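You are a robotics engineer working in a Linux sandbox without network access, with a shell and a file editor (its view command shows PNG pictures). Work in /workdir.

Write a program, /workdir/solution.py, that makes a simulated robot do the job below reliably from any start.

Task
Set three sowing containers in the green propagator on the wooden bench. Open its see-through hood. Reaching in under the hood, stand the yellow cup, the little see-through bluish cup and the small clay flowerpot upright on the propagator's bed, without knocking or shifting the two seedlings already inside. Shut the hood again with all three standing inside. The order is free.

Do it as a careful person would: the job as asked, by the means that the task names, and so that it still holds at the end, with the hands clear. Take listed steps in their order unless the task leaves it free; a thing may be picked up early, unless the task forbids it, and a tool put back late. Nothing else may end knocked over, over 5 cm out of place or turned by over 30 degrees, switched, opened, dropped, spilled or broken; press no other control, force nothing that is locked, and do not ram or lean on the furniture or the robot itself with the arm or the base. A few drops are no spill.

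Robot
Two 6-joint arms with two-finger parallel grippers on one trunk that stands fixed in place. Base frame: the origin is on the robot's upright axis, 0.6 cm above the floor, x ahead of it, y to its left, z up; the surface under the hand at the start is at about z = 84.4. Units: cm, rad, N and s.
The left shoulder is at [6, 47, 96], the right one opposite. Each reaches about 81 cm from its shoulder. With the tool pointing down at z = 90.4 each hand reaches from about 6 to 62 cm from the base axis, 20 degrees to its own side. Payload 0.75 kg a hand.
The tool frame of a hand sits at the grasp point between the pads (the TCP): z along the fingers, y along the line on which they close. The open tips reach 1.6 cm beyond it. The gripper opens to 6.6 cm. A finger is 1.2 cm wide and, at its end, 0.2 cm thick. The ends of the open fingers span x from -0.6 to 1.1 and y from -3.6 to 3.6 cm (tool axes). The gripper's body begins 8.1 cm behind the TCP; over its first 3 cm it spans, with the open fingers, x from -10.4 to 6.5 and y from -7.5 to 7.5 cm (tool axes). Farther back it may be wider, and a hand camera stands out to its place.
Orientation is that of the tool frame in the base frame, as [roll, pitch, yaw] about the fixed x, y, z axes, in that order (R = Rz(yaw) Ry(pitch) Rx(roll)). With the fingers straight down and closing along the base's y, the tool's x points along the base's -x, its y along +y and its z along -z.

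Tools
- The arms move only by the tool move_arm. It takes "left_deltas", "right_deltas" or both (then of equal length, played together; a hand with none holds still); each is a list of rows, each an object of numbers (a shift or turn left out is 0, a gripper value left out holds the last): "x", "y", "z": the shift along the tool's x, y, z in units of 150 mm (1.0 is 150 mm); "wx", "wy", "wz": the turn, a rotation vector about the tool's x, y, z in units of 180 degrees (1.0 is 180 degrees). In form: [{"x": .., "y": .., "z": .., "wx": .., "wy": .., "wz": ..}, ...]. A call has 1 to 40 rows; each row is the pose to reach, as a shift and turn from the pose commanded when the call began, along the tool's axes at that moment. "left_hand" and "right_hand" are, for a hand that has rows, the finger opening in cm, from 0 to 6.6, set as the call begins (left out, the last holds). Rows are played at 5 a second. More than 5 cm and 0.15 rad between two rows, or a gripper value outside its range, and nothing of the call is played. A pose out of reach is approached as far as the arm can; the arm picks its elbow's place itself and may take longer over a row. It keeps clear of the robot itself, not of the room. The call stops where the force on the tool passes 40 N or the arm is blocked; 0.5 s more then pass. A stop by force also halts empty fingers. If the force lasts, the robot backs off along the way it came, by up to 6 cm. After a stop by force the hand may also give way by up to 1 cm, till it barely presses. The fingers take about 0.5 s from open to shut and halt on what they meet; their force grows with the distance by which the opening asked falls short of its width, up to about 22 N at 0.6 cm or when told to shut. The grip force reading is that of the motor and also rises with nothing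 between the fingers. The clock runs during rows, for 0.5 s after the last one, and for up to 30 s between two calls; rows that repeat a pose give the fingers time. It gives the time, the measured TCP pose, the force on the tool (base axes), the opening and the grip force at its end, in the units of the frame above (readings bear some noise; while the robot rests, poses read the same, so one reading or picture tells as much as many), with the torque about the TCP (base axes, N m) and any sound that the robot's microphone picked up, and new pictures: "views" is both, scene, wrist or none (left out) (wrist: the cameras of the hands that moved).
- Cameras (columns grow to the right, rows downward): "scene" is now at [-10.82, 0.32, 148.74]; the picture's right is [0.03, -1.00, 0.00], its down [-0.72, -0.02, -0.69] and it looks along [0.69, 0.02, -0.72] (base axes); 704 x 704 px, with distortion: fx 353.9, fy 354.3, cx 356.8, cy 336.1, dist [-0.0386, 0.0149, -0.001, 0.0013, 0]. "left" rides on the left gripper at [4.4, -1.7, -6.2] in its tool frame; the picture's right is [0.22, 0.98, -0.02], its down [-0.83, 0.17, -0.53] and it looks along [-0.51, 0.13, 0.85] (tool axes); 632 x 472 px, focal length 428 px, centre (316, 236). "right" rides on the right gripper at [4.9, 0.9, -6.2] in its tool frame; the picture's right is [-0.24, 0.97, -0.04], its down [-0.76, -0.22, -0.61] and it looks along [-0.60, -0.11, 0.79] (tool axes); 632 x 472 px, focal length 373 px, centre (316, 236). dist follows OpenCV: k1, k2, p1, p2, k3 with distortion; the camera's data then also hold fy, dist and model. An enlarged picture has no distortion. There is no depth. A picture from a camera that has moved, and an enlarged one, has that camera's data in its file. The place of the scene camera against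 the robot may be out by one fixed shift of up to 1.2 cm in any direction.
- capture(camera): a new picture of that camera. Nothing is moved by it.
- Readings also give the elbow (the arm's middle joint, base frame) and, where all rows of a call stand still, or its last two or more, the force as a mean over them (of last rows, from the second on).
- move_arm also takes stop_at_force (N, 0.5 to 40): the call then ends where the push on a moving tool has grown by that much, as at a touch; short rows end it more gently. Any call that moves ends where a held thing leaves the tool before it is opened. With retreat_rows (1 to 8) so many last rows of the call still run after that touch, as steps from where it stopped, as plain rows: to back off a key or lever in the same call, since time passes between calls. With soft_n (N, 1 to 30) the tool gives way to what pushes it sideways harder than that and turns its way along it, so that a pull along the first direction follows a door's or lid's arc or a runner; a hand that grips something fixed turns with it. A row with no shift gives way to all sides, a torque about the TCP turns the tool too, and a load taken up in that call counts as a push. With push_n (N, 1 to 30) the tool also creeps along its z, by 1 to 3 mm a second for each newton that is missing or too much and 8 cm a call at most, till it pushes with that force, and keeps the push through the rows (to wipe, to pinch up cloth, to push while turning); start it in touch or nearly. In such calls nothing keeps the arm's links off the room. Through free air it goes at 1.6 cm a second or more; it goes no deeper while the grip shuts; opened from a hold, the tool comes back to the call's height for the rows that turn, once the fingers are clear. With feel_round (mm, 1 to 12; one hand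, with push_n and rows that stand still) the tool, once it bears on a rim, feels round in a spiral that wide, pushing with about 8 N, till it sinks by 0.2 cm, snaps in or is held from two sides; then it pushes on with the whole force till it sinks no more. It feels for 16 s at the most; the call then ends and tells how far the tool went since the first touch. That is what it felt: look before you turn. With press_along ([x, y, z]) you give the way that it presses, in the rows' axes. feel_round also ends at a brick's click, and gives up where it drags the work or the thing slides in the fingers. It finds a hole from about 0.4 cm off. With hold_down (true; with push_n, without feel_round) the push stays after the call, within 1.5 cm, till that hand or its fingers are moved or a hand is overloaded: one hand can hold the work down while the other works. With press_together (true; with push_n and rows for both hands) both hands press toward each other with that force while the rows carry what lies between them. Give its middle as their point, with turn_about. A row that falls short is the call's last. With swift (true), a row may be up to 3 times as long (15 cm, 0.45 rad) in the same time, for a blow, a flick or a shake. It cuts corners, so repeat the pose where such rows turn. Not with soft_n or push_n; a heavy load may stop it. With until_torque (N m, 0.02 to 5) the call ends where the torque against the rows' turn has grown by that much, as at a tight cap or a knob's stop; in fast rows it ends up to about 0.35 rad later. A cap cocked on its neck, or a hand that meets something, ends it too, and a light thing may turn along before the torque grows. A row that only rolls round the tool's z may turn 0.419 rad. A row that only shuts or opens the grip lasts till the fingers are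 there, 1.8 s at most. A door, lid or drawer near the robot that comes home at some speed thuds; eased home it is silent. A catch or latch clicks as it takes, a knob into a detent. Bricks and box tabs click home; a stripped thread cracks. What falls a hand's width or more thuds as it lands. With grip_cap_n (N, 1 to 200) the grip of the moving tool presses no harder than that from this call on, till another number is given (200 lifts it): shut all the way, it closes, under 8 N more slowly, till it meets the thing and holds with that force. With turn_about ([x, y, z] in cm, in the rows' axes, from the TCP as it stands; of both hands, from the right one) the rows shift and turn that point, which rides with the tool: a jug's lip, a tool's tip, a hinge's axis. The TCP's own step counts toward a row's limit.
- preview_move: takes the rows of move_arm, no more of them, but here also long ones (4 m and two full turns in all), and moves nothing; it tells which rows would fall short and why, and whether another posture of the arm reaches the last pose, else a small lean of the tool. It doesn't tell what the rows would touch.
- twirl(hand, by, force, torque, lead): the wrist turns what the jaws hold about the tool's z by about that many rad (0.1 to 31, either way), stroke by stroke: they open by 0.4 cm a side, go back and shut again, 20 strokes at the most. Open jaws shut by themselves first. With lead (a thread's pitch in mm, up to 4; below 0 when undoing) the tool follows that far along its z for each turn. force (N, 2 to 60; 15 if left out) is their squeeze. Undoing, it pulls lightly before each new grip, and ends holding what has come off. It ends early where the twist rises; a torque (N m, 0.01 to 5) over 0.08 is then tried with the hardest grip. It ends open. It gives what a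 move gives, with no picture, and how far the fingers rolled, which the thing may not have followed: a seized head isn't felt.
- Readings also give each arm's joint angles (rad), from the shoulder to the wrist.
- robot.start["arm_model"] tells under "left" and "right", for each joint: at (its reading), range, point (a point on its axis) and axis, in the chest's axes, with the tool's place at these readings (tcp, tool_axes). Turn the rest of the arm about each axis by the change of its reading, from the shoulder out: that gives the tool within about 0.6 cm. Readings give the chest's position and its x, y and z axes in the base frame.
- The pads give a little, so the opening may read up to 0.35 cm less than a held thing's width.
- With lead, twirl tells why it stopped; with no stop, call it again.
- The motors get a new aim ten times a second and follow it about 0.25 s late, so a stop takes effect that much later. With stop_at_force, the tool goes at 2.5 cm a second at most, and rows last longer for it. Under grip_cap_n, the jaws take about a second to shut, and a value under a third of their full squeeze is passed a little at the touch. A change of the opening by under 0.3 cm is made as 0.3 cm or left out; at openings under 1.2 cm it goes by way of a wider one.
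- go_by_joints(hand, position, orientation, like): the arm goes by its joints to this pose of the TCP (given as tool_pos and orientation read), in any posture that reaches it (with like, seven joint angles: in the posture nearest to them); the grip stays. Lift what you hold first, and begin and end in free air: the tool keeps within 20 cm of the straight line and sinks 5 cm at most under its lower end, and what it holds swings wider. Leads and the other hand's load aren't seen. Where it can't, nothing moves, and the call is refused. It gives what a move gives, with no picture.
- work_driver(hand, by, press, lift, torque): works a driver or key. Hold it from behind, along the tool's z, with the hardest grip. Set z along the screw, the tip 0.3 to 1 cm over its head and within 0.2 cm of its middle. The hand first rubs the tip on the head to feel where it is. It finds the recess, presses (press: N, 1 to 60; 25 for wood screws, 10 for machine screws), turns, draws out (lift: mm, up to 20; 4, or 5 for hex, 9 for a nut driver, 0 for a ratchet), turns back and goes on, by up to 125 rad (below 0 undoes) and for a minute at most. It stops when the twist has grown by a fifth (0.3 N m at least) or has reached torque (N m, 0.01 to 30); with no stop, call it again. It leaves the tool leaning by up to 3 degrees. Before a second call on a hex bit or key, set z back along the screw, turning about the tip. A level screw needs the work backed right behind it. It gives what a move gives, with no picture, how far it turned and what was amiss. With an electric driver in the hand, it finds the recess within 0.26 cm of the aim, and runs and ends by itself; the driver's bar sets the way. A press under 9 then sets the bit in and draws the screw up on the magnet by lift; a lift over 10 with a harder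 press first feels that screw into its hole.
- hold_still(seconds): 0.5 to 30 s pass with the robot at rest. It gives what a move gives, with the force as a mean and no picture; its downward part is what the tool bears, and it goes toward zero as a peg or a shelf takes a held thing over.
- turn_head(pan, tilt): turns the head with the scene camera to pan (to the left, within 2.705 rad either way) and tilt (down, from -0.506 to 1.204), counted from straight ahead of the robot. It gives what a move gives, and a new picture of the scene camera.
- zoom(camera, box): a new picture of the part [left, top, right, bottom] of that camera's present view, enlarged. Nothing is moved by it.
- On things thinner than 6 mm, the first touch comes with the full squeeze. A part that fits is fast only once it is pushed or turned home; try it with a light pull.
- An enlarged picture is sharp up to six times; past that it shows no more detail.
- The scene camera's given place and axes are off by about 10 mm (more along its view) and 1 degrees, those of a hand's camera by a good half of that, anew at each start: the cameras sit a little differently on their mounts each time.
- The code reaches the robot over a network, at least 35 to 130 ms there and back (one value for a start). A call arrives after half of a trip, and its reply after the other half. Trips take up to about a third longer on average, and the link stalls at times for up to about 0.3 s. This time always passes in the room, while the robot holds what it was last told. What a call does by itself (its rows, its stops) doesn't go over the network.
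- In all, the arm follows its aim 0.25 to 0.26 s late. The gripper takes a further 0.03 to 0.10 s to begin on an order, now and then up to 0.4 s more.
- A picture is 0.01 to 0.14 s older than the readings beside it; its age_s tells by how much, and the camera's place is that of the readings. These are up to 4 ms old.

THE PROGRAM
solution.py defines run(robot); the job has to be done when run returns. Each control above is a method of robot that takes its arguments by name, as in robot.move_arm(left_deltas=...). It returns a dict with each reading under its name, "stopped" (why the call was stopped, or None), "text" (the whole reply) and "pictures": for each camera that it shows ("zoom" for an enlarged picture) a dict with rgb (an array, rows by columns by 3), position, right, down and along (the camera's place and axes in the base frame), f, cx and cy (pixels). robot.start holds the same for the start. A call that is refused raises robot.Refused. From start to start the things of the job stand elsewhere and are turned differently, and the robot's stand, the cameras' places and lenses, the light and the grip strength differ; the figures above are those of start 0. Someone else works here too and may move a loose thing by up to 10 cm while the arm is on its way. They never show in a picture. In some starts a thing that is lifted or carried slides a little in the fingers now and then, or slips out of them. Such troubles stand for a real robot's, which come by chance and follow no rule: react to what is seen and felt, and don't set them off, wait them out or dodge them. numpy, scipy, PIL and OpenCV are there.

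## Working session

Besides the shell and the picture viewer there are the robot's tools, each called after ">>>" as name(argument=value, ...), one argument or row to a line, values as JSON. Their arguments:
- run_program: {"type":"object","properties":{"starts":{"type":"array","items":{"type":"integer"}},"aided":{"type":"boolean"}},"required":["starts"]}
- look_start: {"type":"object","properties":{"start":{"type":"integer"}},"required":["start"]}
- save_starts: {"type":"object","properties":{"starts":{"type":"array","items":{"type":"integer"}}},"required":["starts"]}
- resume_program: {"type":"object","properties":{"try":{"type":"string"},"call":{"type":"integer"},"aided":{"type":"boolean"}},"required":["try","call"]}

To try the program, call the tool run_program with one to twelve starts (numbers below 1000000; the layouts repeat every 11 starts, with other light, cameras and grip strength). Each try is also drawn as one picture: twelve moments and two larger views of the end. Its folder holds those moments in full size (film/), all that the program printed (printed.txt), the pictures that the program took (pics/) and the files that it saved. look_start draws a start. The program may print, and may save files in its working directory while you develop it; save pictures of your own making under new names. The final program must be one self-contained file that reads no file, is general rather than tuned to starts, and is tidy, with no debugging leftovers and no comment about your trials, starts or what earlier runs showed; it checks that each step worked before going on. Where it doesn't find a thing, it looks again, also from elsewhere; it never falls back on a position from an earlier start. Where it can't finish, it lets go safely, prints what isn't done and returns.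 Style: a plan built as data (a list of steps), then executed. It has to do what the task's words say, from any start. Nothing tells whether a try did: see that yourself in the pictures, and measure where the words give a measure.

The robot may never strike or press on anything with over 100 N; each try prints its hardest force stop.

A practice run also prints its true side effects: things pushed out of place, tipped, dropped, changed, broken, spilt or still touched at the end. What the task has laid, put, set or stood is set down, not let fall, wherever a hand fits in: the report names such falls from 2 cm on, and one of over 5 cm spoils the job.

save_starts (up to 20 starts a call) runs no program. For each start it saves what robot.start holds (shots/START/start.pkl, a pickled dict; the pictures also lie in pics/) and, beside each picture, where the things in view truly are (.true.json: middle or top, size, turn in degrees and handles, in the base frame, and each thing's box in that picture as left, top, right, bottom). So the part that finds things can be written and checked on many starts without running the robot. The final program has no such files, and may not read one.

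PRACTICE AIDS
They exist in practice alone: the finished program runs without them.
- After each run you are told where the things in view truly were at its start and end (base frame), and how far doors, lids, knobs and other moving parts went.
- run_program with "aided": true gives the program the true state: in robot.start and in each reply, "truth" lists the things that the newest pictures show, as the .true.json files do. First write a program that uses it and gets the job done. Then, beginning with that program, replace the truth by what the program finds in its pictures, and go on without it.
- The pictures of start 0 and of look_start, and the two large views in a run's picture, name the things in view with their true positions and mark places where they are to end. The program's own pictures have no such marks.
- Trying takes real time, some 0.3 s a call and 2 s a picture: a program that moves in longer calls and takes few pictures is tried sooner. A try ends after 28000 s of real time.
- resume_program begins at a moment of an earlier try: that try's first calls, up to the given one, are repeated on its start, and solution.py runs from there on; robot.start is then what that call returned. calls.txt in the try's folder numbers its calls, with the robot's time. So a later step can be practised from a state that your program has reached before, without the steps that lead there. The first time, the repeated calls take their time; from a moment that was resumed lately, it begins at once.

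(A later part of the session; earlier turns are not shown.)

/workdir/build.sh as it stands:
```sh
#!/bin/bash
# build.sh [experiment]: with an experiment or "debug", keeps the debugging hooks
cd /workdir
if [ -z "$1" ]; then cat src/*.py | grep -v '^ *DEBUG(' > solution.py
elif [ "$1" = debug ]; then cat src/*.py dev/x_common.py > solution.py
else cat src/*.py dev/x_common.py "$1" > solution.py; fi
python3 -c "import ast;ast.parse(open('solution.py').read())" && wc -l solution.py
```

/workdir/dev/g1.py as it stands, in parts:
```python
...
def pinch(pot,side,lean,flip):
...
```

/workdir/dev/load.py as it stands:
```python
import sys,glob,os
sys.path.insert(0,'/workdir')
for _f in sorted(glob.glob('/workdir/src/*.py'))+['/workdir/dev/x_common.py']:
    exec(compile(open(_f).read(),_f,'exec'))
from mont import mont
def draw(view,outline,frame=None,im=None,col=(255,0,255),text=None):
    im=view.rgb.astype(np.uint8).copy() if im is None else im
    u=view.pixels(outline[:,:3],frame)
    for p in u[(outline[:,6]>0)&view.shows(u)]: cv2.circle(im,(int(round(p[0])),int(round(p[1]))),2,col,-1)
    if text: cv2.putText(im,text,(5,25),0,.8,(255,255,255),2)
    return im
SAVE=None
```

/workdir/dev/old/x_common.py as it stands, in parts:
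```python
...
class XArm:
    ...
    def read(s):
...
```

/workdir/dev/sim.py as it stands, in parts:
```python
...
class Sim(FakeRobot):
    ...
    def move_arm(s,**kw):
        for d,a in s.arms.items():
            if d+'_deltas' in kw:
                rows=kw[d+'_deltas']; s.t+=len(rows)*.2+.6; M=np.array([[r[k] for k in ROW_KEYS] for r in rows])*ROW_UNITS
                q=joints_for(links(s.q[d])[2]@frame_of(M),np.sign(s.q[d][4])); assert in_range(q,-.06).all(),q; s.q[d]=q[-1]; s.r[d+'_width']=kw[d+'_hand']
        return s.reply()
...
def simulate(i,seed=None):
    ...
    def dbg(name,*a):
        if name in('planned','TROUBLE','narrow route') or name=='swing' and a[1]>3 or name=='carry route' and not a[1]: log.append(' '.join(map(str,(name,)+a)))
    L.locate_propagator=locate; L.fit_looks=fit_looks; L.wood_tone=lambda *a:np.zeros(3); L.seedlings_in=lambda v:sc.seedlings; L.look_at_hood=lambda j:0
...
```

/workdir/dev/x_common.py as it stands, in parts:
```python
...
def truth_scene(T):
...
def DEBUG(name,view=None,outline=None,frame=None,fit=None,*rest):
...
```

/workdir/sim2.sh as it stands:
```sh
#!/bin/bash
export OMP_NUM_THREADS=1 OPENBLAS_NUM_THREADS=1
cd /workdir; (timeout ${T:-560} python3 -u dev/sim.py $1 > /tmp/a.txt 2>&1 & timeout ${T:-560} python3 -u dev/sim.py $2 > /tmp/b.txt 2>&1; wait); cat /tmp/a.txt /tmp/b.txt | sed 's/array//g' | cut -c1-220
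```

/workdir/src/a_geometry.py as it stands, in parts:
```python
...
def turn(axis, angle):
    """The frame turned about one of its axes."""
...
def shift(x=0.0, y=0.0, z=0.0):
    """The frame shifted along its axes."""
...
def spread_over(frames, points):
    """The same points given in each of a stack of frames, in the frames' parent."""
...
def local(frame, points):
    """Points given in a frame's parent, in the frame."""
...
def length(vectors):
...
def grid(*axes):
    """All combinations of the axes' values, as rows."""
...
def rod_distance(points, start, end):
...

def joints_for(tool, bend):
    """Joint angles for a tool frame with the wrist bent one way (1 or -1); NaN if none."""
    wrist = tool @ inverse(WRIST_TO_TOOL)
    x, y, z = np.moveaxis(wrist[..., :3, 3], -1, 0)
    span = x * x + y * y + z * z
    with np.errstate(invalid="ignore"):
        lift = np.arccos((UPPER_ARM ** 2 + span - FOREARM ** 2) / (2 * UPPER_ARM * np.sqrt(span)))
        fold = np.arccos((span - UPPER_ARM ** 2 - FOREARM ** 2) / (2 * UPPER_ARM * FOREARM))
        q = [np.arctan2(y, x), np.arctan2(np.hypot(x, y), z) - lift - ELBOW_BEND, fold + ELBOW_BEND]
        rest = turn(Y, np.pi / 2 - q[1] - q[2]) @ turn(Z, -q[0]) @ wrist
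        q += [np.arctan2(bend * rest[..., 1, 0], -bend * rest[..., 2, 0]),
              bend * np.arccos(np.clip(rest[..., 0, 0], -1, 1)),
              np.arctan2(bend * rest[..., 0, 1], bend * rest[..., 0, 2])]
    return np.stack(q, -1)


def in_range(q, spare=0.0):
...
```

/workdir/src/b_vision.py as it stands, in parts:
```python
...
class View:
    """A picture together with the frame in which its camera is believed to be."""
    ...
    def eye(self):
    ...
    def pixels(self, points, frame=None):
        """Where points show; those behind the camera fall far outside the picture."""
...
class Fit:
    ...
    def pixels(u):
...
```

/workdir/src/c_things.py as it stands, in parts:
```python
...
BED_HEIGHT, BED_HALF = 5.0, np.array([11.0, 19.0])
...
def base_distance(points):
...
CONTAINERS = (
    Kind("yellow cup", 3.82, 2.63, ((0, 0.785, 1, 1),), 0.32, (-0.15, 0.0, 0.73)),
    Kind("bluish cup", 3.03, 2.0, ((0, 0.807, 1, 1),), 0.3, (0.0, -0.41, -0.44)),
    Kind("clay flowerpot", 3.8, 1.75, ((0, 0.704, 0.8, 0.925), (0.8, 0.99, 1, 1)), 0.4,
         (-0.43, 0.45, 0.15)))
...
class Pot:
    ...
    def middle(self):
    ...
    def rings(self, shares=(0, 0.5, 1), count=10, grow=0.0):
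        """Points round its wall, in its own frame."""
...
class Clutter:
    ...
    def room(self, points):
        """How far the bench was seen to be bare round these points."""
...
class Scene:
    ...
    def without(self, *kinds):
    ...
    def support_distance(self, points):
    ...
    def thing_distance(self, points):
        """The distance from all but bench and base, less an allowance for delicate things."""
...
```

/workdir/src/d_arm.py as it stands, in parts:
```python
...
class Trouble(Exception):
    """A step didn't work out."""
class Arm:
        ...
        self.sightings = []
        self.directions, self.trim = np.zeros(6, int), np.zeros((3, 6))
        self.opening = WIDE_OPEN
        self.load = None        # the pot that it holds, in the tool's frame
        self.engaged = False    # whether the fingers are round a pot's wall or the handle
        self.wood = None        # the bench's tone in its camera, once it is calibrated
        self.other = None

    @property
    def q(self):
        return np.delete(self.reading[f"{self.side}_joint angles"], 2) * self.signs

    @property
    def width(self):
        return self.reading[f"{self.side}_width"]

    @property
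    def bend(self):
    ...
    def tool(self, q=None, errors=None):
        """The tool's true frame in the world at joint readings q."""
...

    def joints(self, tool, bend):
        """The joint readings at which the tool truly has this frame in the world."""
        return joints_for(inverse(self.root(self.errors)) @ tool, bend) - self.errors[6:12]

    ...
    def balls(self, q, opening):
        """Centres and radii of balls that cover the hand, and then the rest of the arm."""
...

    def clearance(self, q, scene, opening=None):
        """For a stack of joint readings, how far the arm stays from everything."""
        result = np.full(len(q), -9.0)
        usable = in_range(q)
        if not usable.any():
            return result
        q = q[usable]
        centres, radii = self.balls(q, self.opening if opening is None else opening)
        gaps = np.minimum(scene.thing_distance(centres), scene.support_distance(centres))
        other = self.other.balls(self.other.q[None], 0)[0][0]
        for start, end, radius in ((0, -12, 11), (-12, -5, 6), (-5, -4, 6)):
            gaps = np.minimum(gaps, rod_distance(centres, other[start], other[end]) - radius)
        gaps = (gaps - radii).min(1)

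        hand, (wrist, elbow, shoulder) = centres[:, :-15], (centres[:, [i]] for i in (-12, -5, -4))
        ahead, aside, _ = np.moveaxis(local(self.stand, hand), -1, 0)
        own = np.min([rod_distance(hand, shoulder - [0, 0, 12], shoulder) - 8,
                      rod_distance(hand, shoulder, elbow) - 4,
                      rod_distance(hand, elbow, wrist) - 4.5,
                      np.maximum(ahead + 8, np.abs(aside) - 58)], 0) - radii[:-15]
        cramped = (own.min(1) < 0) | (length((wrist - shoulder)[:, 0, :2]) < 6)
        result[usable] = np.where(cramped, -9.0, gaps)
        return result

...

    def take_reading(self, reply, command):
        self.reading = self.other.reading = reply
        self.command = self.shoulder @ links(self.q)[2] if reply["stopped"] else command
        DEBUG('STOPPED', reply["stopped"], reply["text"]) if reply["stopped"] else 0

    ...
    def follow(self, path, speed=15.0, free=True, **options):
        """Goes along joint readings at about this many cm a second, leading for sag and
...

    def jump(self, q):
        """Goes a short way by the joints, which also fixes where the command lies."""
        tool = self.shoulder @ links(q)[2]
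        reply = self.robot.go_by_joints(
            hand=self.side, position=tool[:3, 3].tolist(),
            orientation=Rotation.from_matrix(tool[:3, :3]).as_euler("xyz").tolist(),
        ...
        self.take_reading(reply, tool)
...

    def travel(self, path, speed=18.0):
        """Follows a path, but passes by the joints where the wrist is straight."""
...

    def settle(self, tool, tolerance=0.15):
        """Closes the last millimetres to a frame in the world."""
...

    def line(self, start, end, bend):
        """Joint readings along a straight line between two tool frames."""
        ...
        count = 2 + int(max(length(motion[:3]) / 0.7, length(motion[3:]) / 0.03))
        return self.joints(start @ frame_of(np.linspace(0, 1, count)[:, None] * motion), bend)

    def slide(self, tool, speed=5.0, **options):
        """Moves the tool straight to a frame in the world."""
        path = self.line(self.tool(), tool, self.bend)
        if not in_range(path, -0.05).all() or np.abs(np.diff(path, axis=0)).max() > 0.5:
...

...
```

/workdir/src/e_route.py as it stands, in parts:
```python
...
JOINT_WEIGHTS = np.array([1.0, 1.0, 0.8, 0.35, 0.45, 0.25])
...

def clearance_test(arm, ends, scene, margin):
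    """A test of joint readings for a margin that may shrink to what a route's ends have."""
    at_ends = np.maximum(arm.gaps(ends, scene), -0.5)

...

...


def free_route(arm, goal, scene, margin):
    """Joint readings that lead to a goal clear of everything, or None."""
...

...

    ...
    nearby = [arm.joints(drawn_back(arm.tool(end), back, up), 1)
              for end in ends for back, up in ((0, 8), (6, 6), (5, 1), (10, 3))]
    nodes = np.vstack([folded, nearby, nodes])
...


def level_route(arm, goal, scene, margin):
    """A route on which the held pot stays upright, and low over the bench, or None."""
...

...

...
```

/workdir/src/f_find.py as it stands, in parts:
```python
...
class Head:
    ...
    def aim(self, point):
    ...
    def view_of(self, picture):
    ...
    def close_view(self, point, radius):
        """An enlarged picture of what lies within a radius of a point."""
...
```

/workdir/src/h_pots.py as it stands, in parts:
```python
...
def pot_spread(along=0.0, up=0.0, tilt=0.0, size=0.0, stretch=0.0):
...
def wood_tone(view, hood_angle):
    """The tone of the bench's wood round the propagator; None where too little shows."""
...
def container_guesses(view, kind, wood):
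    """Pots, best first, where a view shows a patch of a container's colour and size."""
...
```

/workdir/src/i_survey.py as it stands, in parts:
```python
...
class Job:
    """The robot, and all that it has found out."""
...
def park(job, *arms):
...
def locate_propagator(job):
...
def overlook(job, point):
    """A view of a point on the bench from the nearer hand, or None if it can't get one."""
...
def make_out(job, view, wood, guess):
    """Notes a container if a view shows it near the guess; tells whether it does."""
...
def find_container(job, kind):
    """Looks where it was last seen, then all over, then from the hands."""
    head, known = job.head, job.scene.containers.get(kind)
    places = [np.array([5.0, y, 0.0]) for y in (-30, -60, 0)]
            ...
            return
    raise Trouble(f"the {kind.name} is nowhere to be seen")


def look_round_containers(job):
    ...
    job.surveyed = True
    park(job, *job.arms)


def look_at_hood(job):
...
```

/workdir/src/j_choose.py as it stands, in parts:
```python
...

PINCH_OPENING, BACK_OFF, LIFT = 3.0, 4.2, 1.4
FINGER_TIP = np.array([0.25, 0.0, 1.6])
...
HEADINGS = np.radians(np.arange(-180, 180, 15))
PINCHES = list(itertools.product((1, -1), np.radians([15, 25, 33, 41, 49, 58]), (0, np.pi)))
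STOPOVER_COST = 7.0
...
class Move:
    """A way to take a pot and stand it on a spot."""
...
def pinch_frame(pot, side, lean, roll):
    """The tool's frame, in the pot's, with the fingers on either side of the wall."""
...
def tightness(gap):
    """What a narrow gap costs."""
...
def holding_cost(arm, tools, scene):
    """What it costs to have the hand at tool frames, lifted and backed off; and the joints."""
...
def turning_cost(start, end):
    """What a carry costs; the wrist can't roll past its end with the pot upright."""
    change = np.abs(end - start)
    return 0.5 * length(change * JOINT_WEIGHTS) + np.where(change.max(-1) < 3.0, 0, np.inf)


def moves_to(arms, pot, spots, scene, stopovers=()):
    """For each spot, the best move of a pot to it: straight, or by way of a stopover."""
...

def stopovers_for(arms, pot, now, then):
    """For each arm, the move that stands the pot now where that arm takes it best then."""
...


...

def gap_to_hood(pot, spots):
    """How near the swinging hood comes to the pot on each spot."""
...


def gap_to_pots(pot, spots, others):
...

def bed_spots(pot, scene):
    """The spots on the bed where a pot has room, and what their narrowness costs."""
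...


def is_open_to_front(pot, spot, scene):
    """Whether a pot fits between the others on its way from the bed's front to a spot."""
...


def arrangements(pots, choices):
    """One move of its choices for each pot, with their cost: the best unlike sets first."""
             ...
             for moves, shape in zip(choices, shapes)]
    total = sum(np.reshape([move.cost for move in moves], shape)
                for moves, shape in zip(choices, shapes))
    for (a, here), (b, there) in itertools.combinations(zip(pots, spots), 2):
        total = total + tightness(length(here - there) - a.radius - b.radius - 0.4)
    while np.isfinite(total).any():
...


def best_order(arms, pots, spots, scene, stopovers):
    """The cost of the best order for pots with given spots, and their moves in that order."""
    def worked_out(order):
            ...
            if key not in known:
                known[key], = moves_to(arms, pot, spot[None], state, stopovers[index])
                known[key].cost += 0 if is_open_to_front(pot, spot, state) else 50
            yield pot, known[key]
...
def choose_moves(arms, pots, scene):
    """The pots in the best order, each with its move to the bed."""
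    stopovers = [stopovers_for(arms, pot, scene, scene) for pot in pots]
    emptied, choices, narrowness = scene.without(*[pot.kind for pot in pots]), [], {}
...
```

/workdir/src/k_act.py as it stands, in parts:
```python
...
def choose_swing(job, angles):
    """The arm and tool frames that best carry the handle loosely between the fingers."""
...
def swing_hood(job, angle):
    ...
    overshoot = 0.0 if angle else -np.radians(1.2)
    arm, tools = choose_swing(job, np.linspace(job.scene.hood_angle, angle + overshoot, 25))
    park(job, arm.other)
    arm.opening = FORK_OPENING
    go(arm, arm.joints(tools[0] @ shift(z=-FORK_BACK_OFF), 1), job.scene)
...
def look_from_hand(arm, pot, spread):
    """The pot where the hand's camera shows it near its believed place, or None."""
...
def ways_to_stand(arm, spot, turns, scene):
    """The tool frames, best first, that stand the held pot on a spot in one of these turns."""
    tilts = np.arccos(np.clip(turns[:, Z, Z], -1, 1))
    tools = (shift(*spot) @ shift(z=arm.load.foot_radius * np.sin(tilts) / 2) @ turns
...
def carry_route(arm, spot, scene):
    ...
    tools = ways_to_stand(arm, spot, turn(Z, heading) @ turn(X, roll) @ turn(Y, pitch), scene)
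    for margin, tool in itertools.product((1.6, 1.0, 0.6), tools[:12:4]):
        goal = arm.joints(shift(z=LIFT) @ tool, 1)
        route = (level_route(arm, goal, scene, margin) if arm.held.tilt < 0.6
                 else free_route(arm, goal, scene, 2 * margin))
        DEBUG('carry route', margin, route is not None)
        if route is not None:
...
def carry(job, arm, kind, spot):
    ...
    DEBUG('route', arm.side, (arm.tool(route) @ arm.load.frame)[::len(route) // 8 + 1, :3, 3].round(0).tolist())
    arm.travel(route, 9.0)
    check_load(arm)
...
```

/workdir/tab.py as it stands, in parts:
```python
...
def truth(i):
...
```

```bash
cd /workdir && python3 - <<'EOF'
s=open('src/d_arm.py').read()
a=s.index('    def clearance'); b=s.index('    def take_reading')
s=s[:a]+'''    def part_gaps(self, q, scene, opening):
        """For a stack of joint readings, the clearances of the fingertips and of all else."""
        result = np.full((len(q), 2), -9.0)
        usable = in_range(q)
        if not usable.any():
            return result
        centres, radii = self.balls(q[usable], opening)
        gaps = np.minimum(scene.thing_distance(centres), scene.support_distance(centres))
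        other = self.other.balls(self.other.q[None], 0)[0][0]
        for start, end, radius in ((0, -12, 11), (-12, -5, 6), (-5, -4, 6)):
            gaps = np.minimum(gaps, rod_distance(centres, other[start], other[end]) - radius)
        gaps = np.stack([(gaps - radii)[:, part].min(1) for part in (radii < 0.8, radii > 0.8)], -1)

        hand, (wrist, elbow, shoulder) = centres[:, :-15], (centres[:, [i]] for i in (-12, -5, -4))
        ahead, aside, _ = np.moveaxis(local(self.stand, hand), -1, 0)
        own = np.min([rod_distance(hand, shoulder - [0, 0, 12], shoulder) - 8,
                      rod_distance(hand, shoulder, elbow) - 4,
                      rod_distance(hand, elbow, wrist) - 4.5,
                      np.maximum(ahead + 8, np.abs(aside) - 58)], 0) - radii[:-15]
        cramped = (own.min(1) < 0) | (length((wrist - shoulder)[:, 0, :2]) < 6)
        result[usable] = np.where(cramped[:, None], -9.0, gaps)
        return result

    def clearance(self, q, scene, opening):
        return self.part_gaps(q, scene, opening).min(1)

    def gaps(self, q, scene):
        """Columns of its parts' clearances, and of its load's from things and the ground."""
        gaps = self.part_gaps(q, scene, self.opening)
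        if not self.load:
            return gaps
        wall = spread_over(self.tool(np.nan_to_num(q)) @ self.load.frame, self.load.rings())
        return np.c_[gaps, scene.thing_distance(wall).min(1),
                     0.8 * scene.support_distance(wall).min(1)]

'''+s[b:]
a=s.index('    def jump'); b=s.index('    def settle')
s=s[:a]+s[b:]
a=s.index('    @property\n    def bend'); b=s.index('    @property\n    def held')
s=s[:a]+s[b:]
s=s.replace("def joints(self, tool, bend):","def joints(self, tool):").replace("@ tool, bend) - self.errors","@ tool) - self.errors")
s=s.replace("def line(self, start, end, bend):","def line(self, start, end):").replace("[:, None] * motion), bend)","[:, None] * motion))").replace("self.line(self.tool(), tool, self.bend)","self.line(self.tool(), tool)")
open('src/d_arm.py','w').write(s)

s=open('src/a_geometry.py').read()
s=s.replace("def joints_for(tool, bend):","def joints_for(tool):").replace('"""Joint angles for a tool frame with the wrist bent one way (1 or -1); NaN if none."""','"""Joint angles for a tool frame, with the wrist bent as at the start; NaN if none."""')
s=s.replace("bend * rest","rest").replace("bend * np.arccos","np.arccos")
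open('src/a_geometry.py','w').write(s)

import re,glob
for f in glob.glob('src/[e-l]*.py')+['dev/h6.py']:
    s=open(f).read(); out=''; i=0
    for m in re.finditer(r'arm\.(joints|line)\(',s):
        if m.start()<i: continue
        d=1;j=m.end()
        while d: d+={'(':1,')':-1}.get(s[j],0); j+=1
        out+=s[i:j-1].removesuffix(', 1').removesuffix(',1')+')'; i=j
    open(f,'w').write(out+s[i:])

s=open('src/e_route.py').read()
a=s.index('def clearance_test'); b=s.index('def free_route')
s=s[:a]+'''def clearance_test(arm, ends, scene, margin, slack):
    """A test of joint readings for a margin that shrinks to what a route's ends have.

    The slack, from 0 to 1, lets it shrink more, and farther from the ends.
    """
    at_ends = np.maximum(arm.gaps(ends, scene), -0.5)
    least = np.minimum(at_ends - 0.25, margin + (0.6 - margin) * np.sqrt(slack))

    def is_clear(q):
        away = np.abs((q[:, None] - ends) * JOINT_WEIGHTS).max(-1)
        needed = (least + 5 * np.maximum(away - 0.4 * slack, 0)[..., None]).min(1)
        clear = arm.gaps(q, scene) >= np.minimum(needed, margin * (1 - slack / 2))
        return clear.all(1) | (away.min(1) < 0.01)

    return is_clear


'''+s[b:]
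s=s.replace("scene, margin):\n    \"\"\"Joint","scene, margin, slack):\n    \"\"\"Joint").replace("scene, margin):\n    \"\"\"A route","scene, margin, slack):\n    \"\"\"A route").replace("clearance_test(arm, ends, scene, margin)\n","clearance_test(arm, ends, scene, margin, slack)\n")
a=s.index('def go(')
s=s[:a]+'''def travel(arm, route, scene, speed):
    """Follows a route, more slowly where it passes close to something."""
    gaps = ndimage.minimum_filter1d(arm.gaps(route, scene).min(1), 7)
    arm.follow(route, np.clip(5 * gaps, 4, speed))


def go(arm, goal, scene, margin=3.0):
    """Takes the arm to joint readings through free air."""
    for slack in (0, 0.3, 0.6, 1, 1):
        route = free_route(arm, goal, scene, margin, slack)
        if route is not None:
            DEBUG('narrow route', slack) if slack else 0
            return travel(arm, route, scene, 22.0)
    raise Trouble(f"there is no free way for the {arm.side} arm")


'''
s=s.replace("((0, 8), (6, 6), (5, 1), (10, 3))","((0, 8), (6, 6), (5, 0.5), (10, 3))")
open('src/e_route.py','w').write(s)

s=open('src/j_choose.py').read()
s=s.replace("3.0, 4.2, 1.4","3.0, 3.5, 1.4")
s=s.replace('''    change = np.abs(end - start)
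    return 0.5 * length(change * JOINT_WEIGHTS) + np.where(change.max(-1) < 3.0, 0, np.inf)
''','''    change = end - start
    roll = np.maximum(np.abs(change[..., 3] + change[..., 5]), np.abs(change[..., 3]))
    return np.where(roll < 2.8, 0.5 * length(change * JOINT_WEIGHTS) + 0.1 * roll ** 3, np.inf)
''')
a=s.index('def stopovers_for'); b=s.index('def gap_to_hood')
s=s[:a]+'''def stopovers_at(arms, pot, spots, scene):
    """The moves that can stand a pot on these spots of the bench for the time being."""
    spots = np.reshape(spots, (-1, 3))
    spots = spots[gap_to_pots(pot, spots, scene.without(pot.kind).containers.values()) > 3]
    return [move for move in moves_to(arms, pot, spots, scene) if move.arm]


def handy_stopovers(arms, pot, now, then):
    """For each arm, the move that stands the pot now where that arm takes it best then."""
    spots = grid(np.arange(-14, 12, 4), np.arange(-65, 50, 4), [0])
    moves = stopovers_at(arms, pot, spots[(now.clutter.room(spots) > pot.radius + 2.5)
                                          & (base_distance(spots) > pot.radius + 3)], now)
    spots = np.reshape([move.spot for move in moves], (-1, 3))
    grasps = np.array([pinch_frame(pot, *pinch) for pinch in PINCHES if pinch[1] > 0.5])
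    tools = shift(*spots.T)[:, None, None] @ turn(Z, HEADINGS) @ grasps[:, None]
    found = []
    for arm in arms:
        taking = holding_cost(arm, tools, then.without(pot.kind))[0].min(2)
        costs = (np.minimum(taking, 20).mean(1) + taking.min(1) + 0.05 * length(spots)
                 + [move.cost for move in moves])
        if np.isfinite(costs).any():
            found.append(moves[np.argmin(costs)])
    return found


def rescue_move(arms, pot, opened):
    """The move that fetches a pot forward while the hood is shut, if the open one bars it."""
    def cheapest(now):
        return min(handy_stopovers(arms, pot, now, opened), key=lambda move: move.cost,
                   default=Move(np.inf, None))

    if pot.middle[X] < 0 or not 0 < base_distance(pot.middle * [1, 1, 0]) < 25:
        return None
    move = cheapest(replace(opened, hood_angle=0.0))
    barred = cheapest(opened.without(*CONTAINERS)).cost > move.cost + STOPOVER_COST
    return move if barred else None


'''+s[b:]
s=s.replace('''def best_order(arms, pots, spots, scene, stopovers):''','''def best_order(arms, pots, spots, scene, stops):''')
s=s.replace('''                known[key], = moves_to(arms, pot, spot[None], state, stopovers[index])
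''','''                stopovers = stopovers_at(arms, pot, stops[index], state)
                known[key], = moves_to(arms, pot, spot[None], state, stopovers)
''')
a=s.index('    stopovers = [stopovers_for(arms, pot, scene, scene)')
s=s[:a]+'''    emptied, choices, stops = scene.without(*[pot.kind for pot in pots]), [], []
    for pot in pots:
        stopovers = [move for now in (scene, emptied)
                     for move in handy_stopovers(arms, pot, now, now)]
        stops.append(np.unique([move.spot for move in stopovers], axis=0))
        moves = moves_to(arms, pot, bed_spots(pot, scene), emptied, stopovers)
        choices.append([move for move in moves if move.arm])
        if not choices[-1]:
            raise Trouble(f"the {pot.kind.name} can't be brought to a free place on the bed")
    best, lowest = None, np.inf
    for rough_cost, moves in itertools.islice(arrangements(pots, choices, scene), 16):
        if rough_cost > lowest - 1:
            break
        cost, ordered = best_order(arms, pots, [move.spot for move in moves], scene, stops)
        cost += rough_cost - sum(move.cost for move in moves)
        DEBUG('arrangement', round(rough_cost, 1), round(cost, 1))
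        if cost < lowest:
            best, lowest = ordered, cost
    if best is None:
        raise Trouble("the containers don't all fit where the hands reach")
    return best


'''
a=s.index('def bed_spots'); b=s.index('def is_open_to_front')
s=s[:a]+'''def narrowness(pot, spots, scene):
    """What it costs to have a pot stand on each spot of the bed."""
    others = [*scene.seedlings, *scene.without(pot.kind).containers.values()]
    return (tightness(gap_to_hood(pot, spots) - 0.2)
            + tightness(gap_to_pots(pot, spots, others) - 0.3))


def bed_spots(pot, scene):
    spots = grid(np.r_[-7.4:-4:0.8, -3:7:1.5], np.arange(-15.6, 15.7, 1.2), [BED_HEIGHT])
    return spots[np.isfinite(narrowness(pot, spots, scene))]


'''+s[b:]
s=s.replace("def arrangements(pots, choices):","def arrangements(pots, choices, scene):")
s=s.replace('''    total = sum(np.reshape([move.cost for move in moves], shape)
                for moves, shape in zip(choices, shapes))
''','''    total = sum(np.reshape(narrowness(pot, these.reshape(-1, 3), scene)
                           + [move.cost for move in moves], shape)
                for pot, these, moves, shape in zip(pots, spots, choices, shapes))
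''').replace("a.radius - b.radius - 0.4","a.radius - b.radius - 0.2")
open('src/j_choose.py','w').write(s)

s=open('src/k_act.py').read()
s=s.replace('''    for margin, tool in itertools.product((1.6, 1.0, 0.6), tools[:12:4]):''','''    for slack, tool in itertools.product((0.1, 0.5, 1), tools[:12:4]):''')
s=s.replace("level_route(arm, goal, scene, margin)","level_route(arm, goal, scene, 1.7, slack)").replace("free_route(arm, goal, scene, 2 * margin))","free_route(arm, goal, scene, 3.0, slack))").replace("DEBUG('carry route', margin,","DEBUG('carry route', slack,")
s=s.replace("arm.travel(route, 9.0)","travel(arm, route, scene, 10.0)")
s=s.replace('''    arm, tools = choose_swing(job, np.linspace(job.scene.hood_angle, angle + overshoot, 25))
    park(job, arm.other)
''','''    park(job, *job.arms)
    arm, tools = choose_swing(job, np.linspace(job.scene.hood_angle, angle + overshoot, 25))
''')
open('src/k_act.py','w').write(s)
s=open('dev/sim.py').read().replace(",np.sign(s.q[d][4]))",")").replace("'narrow route')","'narrow route','arrangement')")
open('dev/sim.py','w').write(s)
EOF
./sim2.sh "-v 1 2 3 4" "-v 10 0 5" | awk '/arrangement/{printf " [%s %s]",$2,$3;next}{print}'
```

```text
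== 1 None robot 297 cpu 91 jumps 0 All three stand under the shut hood.
 [43.0 42.6]     planned bluish cup l 24.3 [ 3.  -8.4] lean 58 flip 1
     planned clay flowerpot l 2.7 [-5.8 -4.8] lean 41 flip 1
     planned yellow cup l 3.4 [ -5.  -14.4] lean 41 flip 0
== 2 None robot 343 cpu 88 jumps 0 All three stand under the shut hood.
     narrow route 0.6
 [31.8 32.0]     planned bluish cup r 2.1 [ -5.8 -14.4] lean 33 flip 1
     planned yellow cup r 7.4 [-3. -6.] lean 49 flip 0
     planned clay flowerpot l 12.2 [-5.  13.2] lean 33 flip 1 via (r 0.9 [-14. -29.] lean 33 flip 1)
== 3 None robot 491 cpu 179 jumps 0 All three stand under the shut hood.
 [46.6 47.6]     planned yellow cup l 4.1 [ -5.  -14.4] lean 41 flip 0
     planned clay flowerpot l 23.9 [-5.8 -4.8] lean 58 flip 0
     planned bluish cup l 4.0 [-6.6  4.8] lean 33 flip 1
     carry route 0.1 False
     carry route 0.1 False
     carry route 0.1 False
     carry route 0.5 False
     carry route 0.5 False
     carry route 0.5 False
     carry route 1 False
     carry route 1 False
     carry route 1 False
     TROUBLE Couldn't carry it to the bed: there is no way to its place for the clay flowerpot.
 [42.3 42.2]     planned clay flowerpot l 28.3 [-5.8 -4.8] lean 58 flip 0
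     planned bluish cup l 3.8 [-6.6  4.8] lean 26 flip 1
     carry route 0.1 False
     carry route 0.1 False
     carry route 0.1 False
     carry route 0.5 False
     carry route 0.5 False
     carry route 0.5 False
     carry route 1 False
     carry route 1 False
     carry route 1 False
     TROUBLE Couldn't carry it to the bed: there is no way to its place for the clay flowerpot.
 [49.9 49.8]     planned clay flowerpot l 35.9 [-5.8 -4.8] lean 58 flip 0
     planned bluish cup l 3.8 [-6.6  4.8] lean 26 flip 1
     carry route 0.1 False
     carry route 0.1 False
     carry route 0.1 False
     carry route 0.5 False
     carry route 0.5 False
     carry route 0.5 False
     carry route 1 False
     carry route 1 False
     carry route 1 False
     TROUBLE Couldn't carry it to the bed: there is no way to its place for the clay flowerpot.
 [17.7 17.5]     planned clay flowerpot l 3.6 [-5.8 -4.8] lean 25 flip 1
     planned bluish cup l 3.8 [-6.6  4.8] lean 26 flip 1
== 4 None robot 276 cpu 100 jumps 0 All three stand under the shut hood.
 [30.1 29.8]     planned yellow cup l 5.3 [-4.2 13.2] lean 49 flip 0
     planned clay flowerpot l 11.8 [-1.5 -7.2] lean 49 flip 1
     planned bluish cup l 2.5 [ -6.6 -14.4] lean 33 flip 1
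== 10 None robot 281 cpu 62 jumps 0 All three stand under the shut hood.
 [55.2 54.9]     planned bluish cup l 24.6 [  3.  -10.8] lean 58 flip 1
     planned yellow cup l 10.7 [-3.   7.2] lean 49 flip 0
     planned clay flowerpot l 4.5 [ -5.8 -14.4] lean 41 flip 1
== 0 None robot 416 cpu 74 jumps 0 All three stand under the shut hood.
 [40.1 39.9]     planned clay flowerpot l 15.9 [-1.5  6. ] lean 41 flip 1 via (r 0.9 [-14. -29.] lean 25 flip 0)
     planned bluish cup l 11.4 [-5.8 14.4] lean 33 flip 1 via (r 1.1 [-14. -29.] lean 26 flip 1)
     planned yellow cup r 4.1 [ -4.2 -14.4] lean 49 flip 0
== 5 None robot 309 cpu 89 jumps 0 All three stand under the shut hood.
     narrow route 0.6
 [24.3 24.0]     planned bluish cup r 3.1 [-5.8 -4.8] lean 33 flip 1
     planned clay flowerpot r 6.0 [-5.8  4.8] lean 49 flip 0
     planned yellow cup r 4.2 [ -4.2 -14.4] lean 49 flip 0
```

```bash
cd /workdir
./build.sh debug
```

```text
2143 solution.py
```

>>> run_program(
  starts=[2,3],
  aided=true,
)

```text
start 2: the program crashed; ended at 132 s after 39 calls; force stops 0; side effects: none; picture: runs/015_start2/film.png
truly, at the start (base frame, cm): propagator hood middle [40.8, 11.2, 100.2], turned to -0.0 degrees (shut 0.0, open 48.0); dosing cup middle [27.2, -13.6, 88.3], turned 140.0 degrees; yellow drinking cup middle [41.7, -37.4, 90.4], turned -98.0 degrees; small clay flowerpot middle [41.2, -24.0, 88.6], turned -26.0 degrees; basil seedling middle [46.6, 13.3, 93.4], turned -19.0 degrees; mint seedling middle [33.9, 13.7, 93.4], turned -106.0 degrees; pressure sprayer middle [39.6, -74.2, 96.9], turned -91.0 degrees; propagator switch middle [26.4, 25.5, 87.5], turned to -0.0 degrees (shut 0.0, open 40.0)
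truly, at the end (base frame, cm): propagator hood middle [40.8, 11.2, 100.2], turned to -0.0 degrees (shut 0.0, open 48.0); dosing cup middle [27.2, -13.6, 88.3], turned 140.0 degrees; propagator bed top [40.9, 11.2, 90.2], turned -91.0 degrees; yellow drinking cup middle [41.7, -37.4, 90.4], turned -98.0 degrees; small clay flowerpot middle [41.2, -24.0, 88.6], turned -26.0 degrees; basil seedling middle [46.6, 13.3, 93.4], turned -19.0 degrees; mint seedling middle [33.9, 13.7, 93.4], turned -106.0 degrees
truly, parts that move: propagator hood turns from 0 (shut) to 48 (open) degrees: -0 at the start, -0 to -0 on the way, -0 at the end; propagator switch turns from 0 (shut) to 40 (open) degrees: -0 at the start, -0 to -0 on the way, -0 at the end; sprayer vent button slides from 0 (shut) to 5 (open) mm: -0 at the start, -0 to -0 on the way, -0 at the end; sprayer thumb button slides from 0 (shut) to 5 (open) mm: -0 at the start, -0 to -0 on the way, -0 at the end; sprayer plunger slides from 0 (shut) to 100 (open) mm: -0 at the start, -0 to -0 on the way, -0 at the end; seed drawer slides from 0 (shut) to 288 (open) mm: 0 at the start, 0 to 0 on the way, 0 at the end
Traceback (most recent call last):
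  File "solution.py", line 2120, in run
    def run(robot): _run(Spy(robot)); LOG('END',TRUTH['time'],round(time.time()-T0))
                    ~~~~^^^^^^^^^^^^
  File "solution.py", line 2063, in run
    execute(job, looking_steps(job) if job.surveyed else survey_plan(job))
    ~~~~~~~^^^^^^^^^^^^^^^^^^^^^^^^^^^^^^^^^^^^^^^^^^^^^^^^^^^^^^^^^^^^^^^
  File "solution.py", line 2045, in execute
    step.action(job, *step.arguments)
    ~~~~~~~~~~~^^^^^^^^^^^^^^^^^^^^^^
  File "solution.py", line 1499, in find_container
    for point in [known.foot] * bool(known) + places:
                  ^^^^^^^^^^
AttributeError: 'NoneType' object has no attribute 'foot'

start 3: the program crashed; ended at 138 s after 40 calls; force stops 0; side effects: none; picture: runs/015_start3/film.png
truly, at the start (base frame, cm): propagator hood middle [53.7, 53.4, 101.4], turned to 9.4 degrees (shut 0.0, open 48.0); dosing cup middle [48.7, 29.8, 87.3], turned 108.0 degrees; propagator bed top [52.2, 53.6, 89.4], turned -96.0 degrees; yellow drinking cup middle [64.5, 17.4, 89.3], turned -166.0 degrees; small clay flowerpot middle [71.0, 28.8, 87.6], turned 165.0 degrees; basil seedling middle [52.0, 64.5, 92.5], turned 71.0 degrees; mint seedling middle [53.7, 53.2, 92.5], turned -11.0 degrees; bean seed tub middle [36.2, -57.4, 89.4], turned -96.0 degrees; sprayer vent button middle [56.3, -27.4, 106.1], slid to -0.0 (shut 0.0, open 0.5); sprayer plunger middle [61.3, -27.9, 111.5], slid to -0.0 (shut 0.0, open 10.0); propagator switch middle [39.0, 69.1, 86.7], turned to -0.0 degrees (shut 0.0, open 40.0); limewash pot middle [28.2, -75.6, 87.4], turned -96.0 degrees; pressure sprayer middle [60.5, -28.8, 96.1], turned -96.0 degrees; flour scoop middle [55.7, -63.5, 86.4], turned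 -96.0 degrees
truly, at the end (base frame, cm): propagator hood middle [53.7, 53.4, 101.4], turned to 9.4 degrees (shut 0.0, open 48.0); dosing cup middle [48.7, 29.8, 87.3], turned 108.0 degrees; propagator bed top [52.2, 53.6, 89.4], turned -96.0 degrees; yellow drinking cup middle [64.5, 17.4, 89.3], turned -166.0 degrees; small clay flowerpot middle [71.0, 28.8, 87.6], turned 165.0 degrees; basil seedling middle [52.0, 64.5, 92.5], turned 71.0 degrees; mint seedling middle [53.7, 53.2, 92.5], turned -11.0 degrees
truly, parts that move: propagator hood turns from 0 (shut) to 48 (open) degrees: 9.4 at the start, 9.4 to 9.4 on the way, 9.4 at the end; sprayer vent button slides from 0 (shut) to 5 (open) mm: -0 at the start, -0 to -0 on the way, -0 at the end; sprayer plunger slides from 0 (shut) to 100 (open) mm: -0 at the start, -0 to -0 on the way, -0 at the end; propagator switch turns from 0 (shut) to 40 (open) degrees: -0 at the start, -0 to -0 on the way, -0 at the end; label drawer slides from 0 (shut) to 288 (open) mm: 0 at the start, 0 to 0 on the way, 0 at the end
Traceback (most recent call last):
  File "solution.py", line 2120, in run
    def run(robot): _run(Spy(robot)); LOG('END',TRUTH['time'],round(time.time()-T0))
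                    ~~~~^^^^^^^^^^^^
  File "solution.py", line 2063, in run
    execute(job, looking_steps(job) if job.surveyed else survey_plan(job))
    ~~~~~~~^^^^^^^^^^^^^^^^^^^^^^^^^^^^^^^^^^^^^^^^^^^^^^^^^^^^^^^^^^^^^^^
  File "solution.py", line 2045, in execute
    step.action(job, *step.arguments)
    ~~~~~~~~~~~^^^^^^^^^^^^^^^^^^^^^^
  File "solution.py", line 1499, in find_container
    for point in [known.foot] * bool(known) + places:
                  ^^^^^^^^^^
AttributeError: 'NoneType' object has no attribute 'foot'
```

```bash
cd /workdir; grep -v -e sighting -e propagator runs/015_start2/debug.txt | cut -c1-210 | head -130
```

```text
STEP swing the arms aside | call 0 t 0.0 real 0
STEP calibrate the arms and find the seedlings | call 7 t 21.4 real 35
  # misses [(2.0), (0.5), (0.4), (0.6), (1.2), (4.9)]
  # calibrated left [ 0.01 -0.24 -0.87  0.01 -0.01 -0.02 -0.    0.    0.    0.16 -0.01 -0.06  0.19  0.6   0.89  0.    0.01  0.  ] 6
  # misses [(1.5), (1.2), (0.8), (0.4), (1.2), (0.4)]
  # calibrated right [ 1.54  0.9  -1.15  0.01  0.    0.02  0.   -0.   -0.   -0.01 -0.01 -0.02 -0.03 -0.2  -0.02  0.01  0.   -0.  ] 6
  # seedlings [(([-7.26,  2.23,  5.  ]), (3.31)), (([5.61, 2.28, 5.  ]), (3.34))] [([5.66, 2.18]), ([-7.04,  2.35])]
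STEP take the hands clear | call 37 t 126.9 real 200
STEP look at the hood | call 37 t 126.9 real 200
  # hood -0.5 -0.0
STEP find the yellow cup | call 39 t 131.6 real 208
```

```bash
cd /workdir && python3 - <<'EOF'
s=open('src/i_survey.py').read()
a=s.index('    head, known = job.head'); b=s.index('    raise Trouble(f"the {kind.name} is nowhere')
s=s[:a]+'''    head, known = job.head, [pot for pot in job.scene.containers.values() if pot.kind == kind]
    points = [pot.foot for pot in known] + [np.array([5.0, y, 0.0]) for y in (-30, -60, 0)]
    for point in points:
        head.aim(point)
        view = head.view_of(head.picture)
        wood = wood_tone(view, job.scene.hood_angle)
        if wood is not None and any(make_out(job, head.close_view(guess.middle, 11), wood, guess)
                                    for guess in known + container_guesses(view, kind, wood)):
            return
    for point in points:
        view = overlook(job, point)
        wood = view and wood_tone(view, job.scene.hood_angle)
        if wood is not None and any(make_out(job, view, wood, guess)
                                    for guess in known + container_guesses(view, kind, wood)):
            return park(job, *job.arms)
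'''+s[b:]
open('src/i_survey.py','w').write(s)
EOF
cat > dev/h7.py <<'EOF'
import load as L
from sim import *
class Eye(Sim):
    def turn_head(s,**k): return dict(pictures=s.start['pictures'])
    capture=turn_head
    def zoom(s,camera,box):
        p=s.start['pictures'][camera]; k=704/(box[2]-box[0]); z=dict(p,f=p['f']*k,fy=p['fy']*k,cx=(p['cx']-box[0])*k,cy=(p['cy']-box[1])*k); z['dist']=None
        u,v=np.meshgrid(np.arange(704.),np.arange(704.)); w=View(p,np.eye(4)); m=w.pixels(np.dstack([(u-z['cx'])/z['f'],(v-z['cy'])/z['fy'],0*u+1]))
        z['rgb']=cv2.remap(np.asarray(p['rgb']),np.float32(m),None,cv2.INTER_CUBIC); return dict(pictures={'zoom':z})
if __name__=='__main__':
  for i in map(int,sys.argv[1:]):
    r=Eye(i); job=Job(r); sc,stand=truth_scene(truth(i)); locate_propagator(job); look_at_hood(job)
    for k in CONTAINERS: find_container(job,k); print(job.scene.containers[k].foot-sc.containers[k].foot)
    a=job.arms[1]; a.wood=np.array([3.7,.3,.3]); p=look_from_hand(a,sc.containers[CONTAINERS[0]],pot_spread(1.5,.2)); print(p and p.foot)
EOF
python3 dev/h7.py 2 && ./build.sh debug
```

```text
Traceback (most recent call last):
  File "/workdir/dev/h7.py", line 13, in <module>
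    for k in CONTAINERS: find_container(job,k); print(job.scene.containers[k].foot-sc.containers[k].foot)
                         ~~~~~~~~~~~~~~^^^^^^^
  File "/workdir/src/i_survey.py", line 116, in find_container
    raise Trouble(f"the {kind.name} is nowhere to be seen")
load.Trouble: the yellow cup is nowhere to be seen
```

```bash
cd /workdir && mkdir -p /tmp/d && rm -f /tmp/d/* && sed -i "s|^if __name__=='__main__':|L.SAVE='/tmp/d/'\nif __name__=='__main__':|" dev/h7.py && python3 dev/h7.py 2 2>&1 | tail -1; head -20 /tmp/d/debug.txt | cut -c1-200; cat runs/014_start2/pics/007_zoom.json
```

```text
load.Trouble: the yellow cup is nowhere to be seen
  #001 propagator 0.63 1.00 [-0.09 -0.07 -0.05  0.01 -0.01 -0.    0.79  0.  ]
  #002 propagator 0.63 1.00 [-0.   -0.03 -0.02  0.   -0.    0.   -0.31 -0.01]
  #003 propagator 0.63 1.00 [-0.   -0.   -0.    0.   -0.    0.   -0.01 -0.01]
  #004 propagator 0.64 1.00 [ 0.   -0.    0.   -0.   -0.   -0.    0.01 -0.01]
  # hood -0.8
  #005 yellow cup 0.37 1.00 [-1.33  1.13 -0.   -0.    0.    0.02  0.  ]
  # overlap 0.9
  #006 yellow cup 0.38 1.00 [-0.01  0.48  0.12 -0.03 -0.    0.06 -0.  ]
  # overlap 0.89
  #007 yellow cup 0.24 1.00 [-0.01 -0.53 -3.02  0.13 -0.02 -0.05 -0.  ]
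  # overlap 0.73
  #008 yellow cup 0.38 1.00 [-0.01 -1.13  0.02  0.28 -0.    0.06 -0.  ]
  # overlap 0.89
  #009 yellow cup 0.36 1.00 [-0.01  2.03 -0.29 -0.34 -0.    0.06  0.  ]
  # overlap 0.89
  # examined yellow mid [  3.53 -49.99   3.44] tilt 85 0.34
  #010 yellow cup 0.34 1.00 [ 4.77 -4.68  0.    0.   -0.    0.03  0.  ]
  # overlap 0.9
  #011 yellow cup 0.14 1.00 [-0.01  1.04  1.26  0.2   0.    0.04  0.  ]
  # overlap 0.42
{"position": [-11.41, -1.6, 148.12], "right": [-0.1701, -0.9854, 0.0], "down": [-0.7561, 0.1305, -0.6414], "along": [0.632, -0.1091, -0.7672], "f": 685.0, "cx": 564.5, "cy": 395.8, "age_s": 0.021}
```

```bash
cd /workdir && sed -i "s|^L.SAVE='/tmp/d/'|L.SAVE='/tmp/d/'; L.SURE=.2|" dev/h7.py && python3 dev/h7.py 2 2>&1 | tail -5; ./build.sh debug
```

```text
[ 0.02 -0.27  0.05]
[-0.25 -0.04  0.05]
[ 0.02 -0.17 -0.  ]
[ -0.05 -50.18   0.15]
2141 solution.py
```

>>> run_program(
  starts=[2,3],
  aided=true,
)

```text
start 2: the program ran to its end; ended at 677 s after 222 calls; force stops 0; side effects: none; picture: runs/016_start2/film.png
truly, at the start (base frame, cm): propagator hood middle [40.8, 11.2, 100.2], turned to -0.0 degrees (shut 0.0, open 48.0); dosing cup middle [27.2, -13.6, 88.3], turned 140.0 degrees; yellow drinking cup middle [41.7, -37.4, 90.4], turned -98.0 degrees; small clay flowerpot middle [41.2, -24.0, 88.6], turned -26.0 degrees; basil seedling middle [46.6, 13.3, 93.4], turned -19.0 degrees; mint seedling middle [33.9, 13.7, 93.4], turned -106.0 degrees; pressure sprayer middle [39.6, -74.2, 96.9], turned -91.0 degrees; propagator switch middle [26.4, 25.5, 87.5], turned to -0.0 degrees (shut 0.0, open 40.0)
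truly, at the end (base frame, cm): propagator hood middle [40.8, 11.2, 100.2], turned to -0.0 degrees (shut 0.0, open 48.0); dosing cup middle [35.0, -3.1, 93.3], turned 117.0 degrees; propagator bed top [40.9, 11.2, 90.2], turned -91.0 degrees; yellow drinking cup middle [39.1, 4.9, 95.4], turned -59.0 degrees; small clay flowerpot middle [36.2, 24.4, 93.6], turned 56.0 degrees; basil seedling middle [46.6, 13.3, 93.4], turned -19.0 degrees; mint seedling middle [33.9, 13.7, 93.4], turned -106.0 degrees
truly, parts that move: propagator hood turns from 0 (shut) to 48 (open) degrees: -0 at the start, -0 to 47.3 on the way, -0 at the end; propagator switch turns from 0 (shut) to 40 (open) degrees: -0 at the start, -0 to -0 on the way, -0 at the end; sprayer vent button slides from 0 (shut) to 5 (open) mm: -0 at the start, -0 to -0 on the way, -0 at the end; sprayer thumb button slides from 0 (shut) to 5 (open) mm: -0 at the start, -0 to -0 on the way, -0 at the end; sprayer plunger slides from 0 (shut) to 100 (open) mm: -0 at the start, -0 to -0 on the way, -0 at the end; seed drawer slides from 0 (shut) to 288 (open) mm: 0 at the start, 0 to 0 on the way, 0 at the end; label drawer slides from 0 (shut) to 288 (open) mm: 0 at the start, 0 to 0 on the way, 0 at the end; polisher brush wheel turns from 0 (shut) to 360 (open) degrees: 0 at the start, 0 to 0 on the way, 0 at the end
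Couldn't pick up the clay flowerpot: the clay flowerpot isn't in the fingers.
Couldn't pick up the clay flowerpot: the clay flowerpot isn't in the fingers.
Couldn't carry it to a handier place on the bench: the clay flowerpot isn't in the fingers.
All three stand under the shut hood.

start 3: the program ran to its end; ended at 504 s after 172 calls; force stops 0; side effects: none; picture: runs/016_start3/film.png
truly, at the start (base frame, cm): propagator hood middle [53.7, 53.4, 101.4], turned to 9.4 degrees (shut 0.0, open 48.0); dosing cup middle [48.7, 29.8, 87.3], turned 108.0 degrees; propagator bed top [52.2, 53.6, 89.4], turned -96.0 degrees; yellow drinking cup middle [64.5, 17.4, 89.3], turned -166.0 degrees; small clay flowerpot middle [71.0, 28.8, 87.6], turned 165.0 degrees; basil seedling middle [52.0, 64.5, 92.5], turned 71.0 degrees; mint seedling middle [53.7, 53.2, 92.5], turned -11.0 degrees; bean seed tub middle [36.2, -57.4, 89.4], turned -96.0 degrees; sprayer vent button middle [56.3, -27.4, 106.1], slid to -0.0 (shut 0.0, open 0.5); sprayer plunger middle [61.3, -27.9, 111.5], slid to -0.0 (shut 0.0, open 10.0); propagator switch middle [39.0, 69.1, 86.7], turned to -0.0 degrees (shut 0.0, open 40.0); limewash pot middle [28.2, -75.6, 87.4], turned -96.0 degrees; pressure sprayer middle [60.5, -28.8, 96.1], turned -96.0 degrees; flour scoop middle [55.7, -63.5, 86.4], turned -96.0 degrees
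truly, at the end (base frame, cm): propagator hood middle [52.0, 53.6, 99.4], turned to -0.0 degrees (shut 0.0, open 48.0); dosing cup middle [46.2, 59.0, 92.3], turned 51.0 degrees; yellow drinking cup middle [45.9, 40.0, 94.3], turned -167.0 degrees; small clay flowerpot middle [45.6, 49.7, 92.6], turned 100.0 degrees; basil seedling middle [52.0, 64.5, 92.5], turned 71.0 degrees; mint seedling middle [53.7, 53.2, 92.5], turned -11.0 degrees
truly, parts that move: propagator hood turns from 0 (shut) to 48 (open) degrees: 9.4 at the start, -0 to 48 on the way, -0 at the end; sprayer vent button slides from 0 (shut) to 5 (open) mm: -0 at the start, -0 to -0 on the way, -0 at the end; sprayer plunger slides from 0 (shut) to 100 (open) mm: -0 at the start, -0 to -0 on the way, -0 at the end; propagator switch turns from 0 (shut) to 40 (open) degrees: -0 at the start, -0 to -0 on the way, -0 at the end; label drawer slides from 0 (shut) to 288 (open) mm: 0 at the start, 0 to 0 on the way, 0 at the end; seed drawer slides from 0 (shut) to 288 (open) mm: 0 at the start, 0 to 0 on the way, 0 at the end; sprayer thumb button slides from 0 (shut) to 5 (open) mm: -0 at the start, -0 to -0 on the way, -0 at the end; polisher brush wheel turns from 0 (shut) to 360 (open) degrees: 0 at the start, 0 to 0 on the way, 0 at the end
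Couldn't pick up the yellow cup: the yellow cup isn't in the fingers.
All three stand under the shut hood.
```

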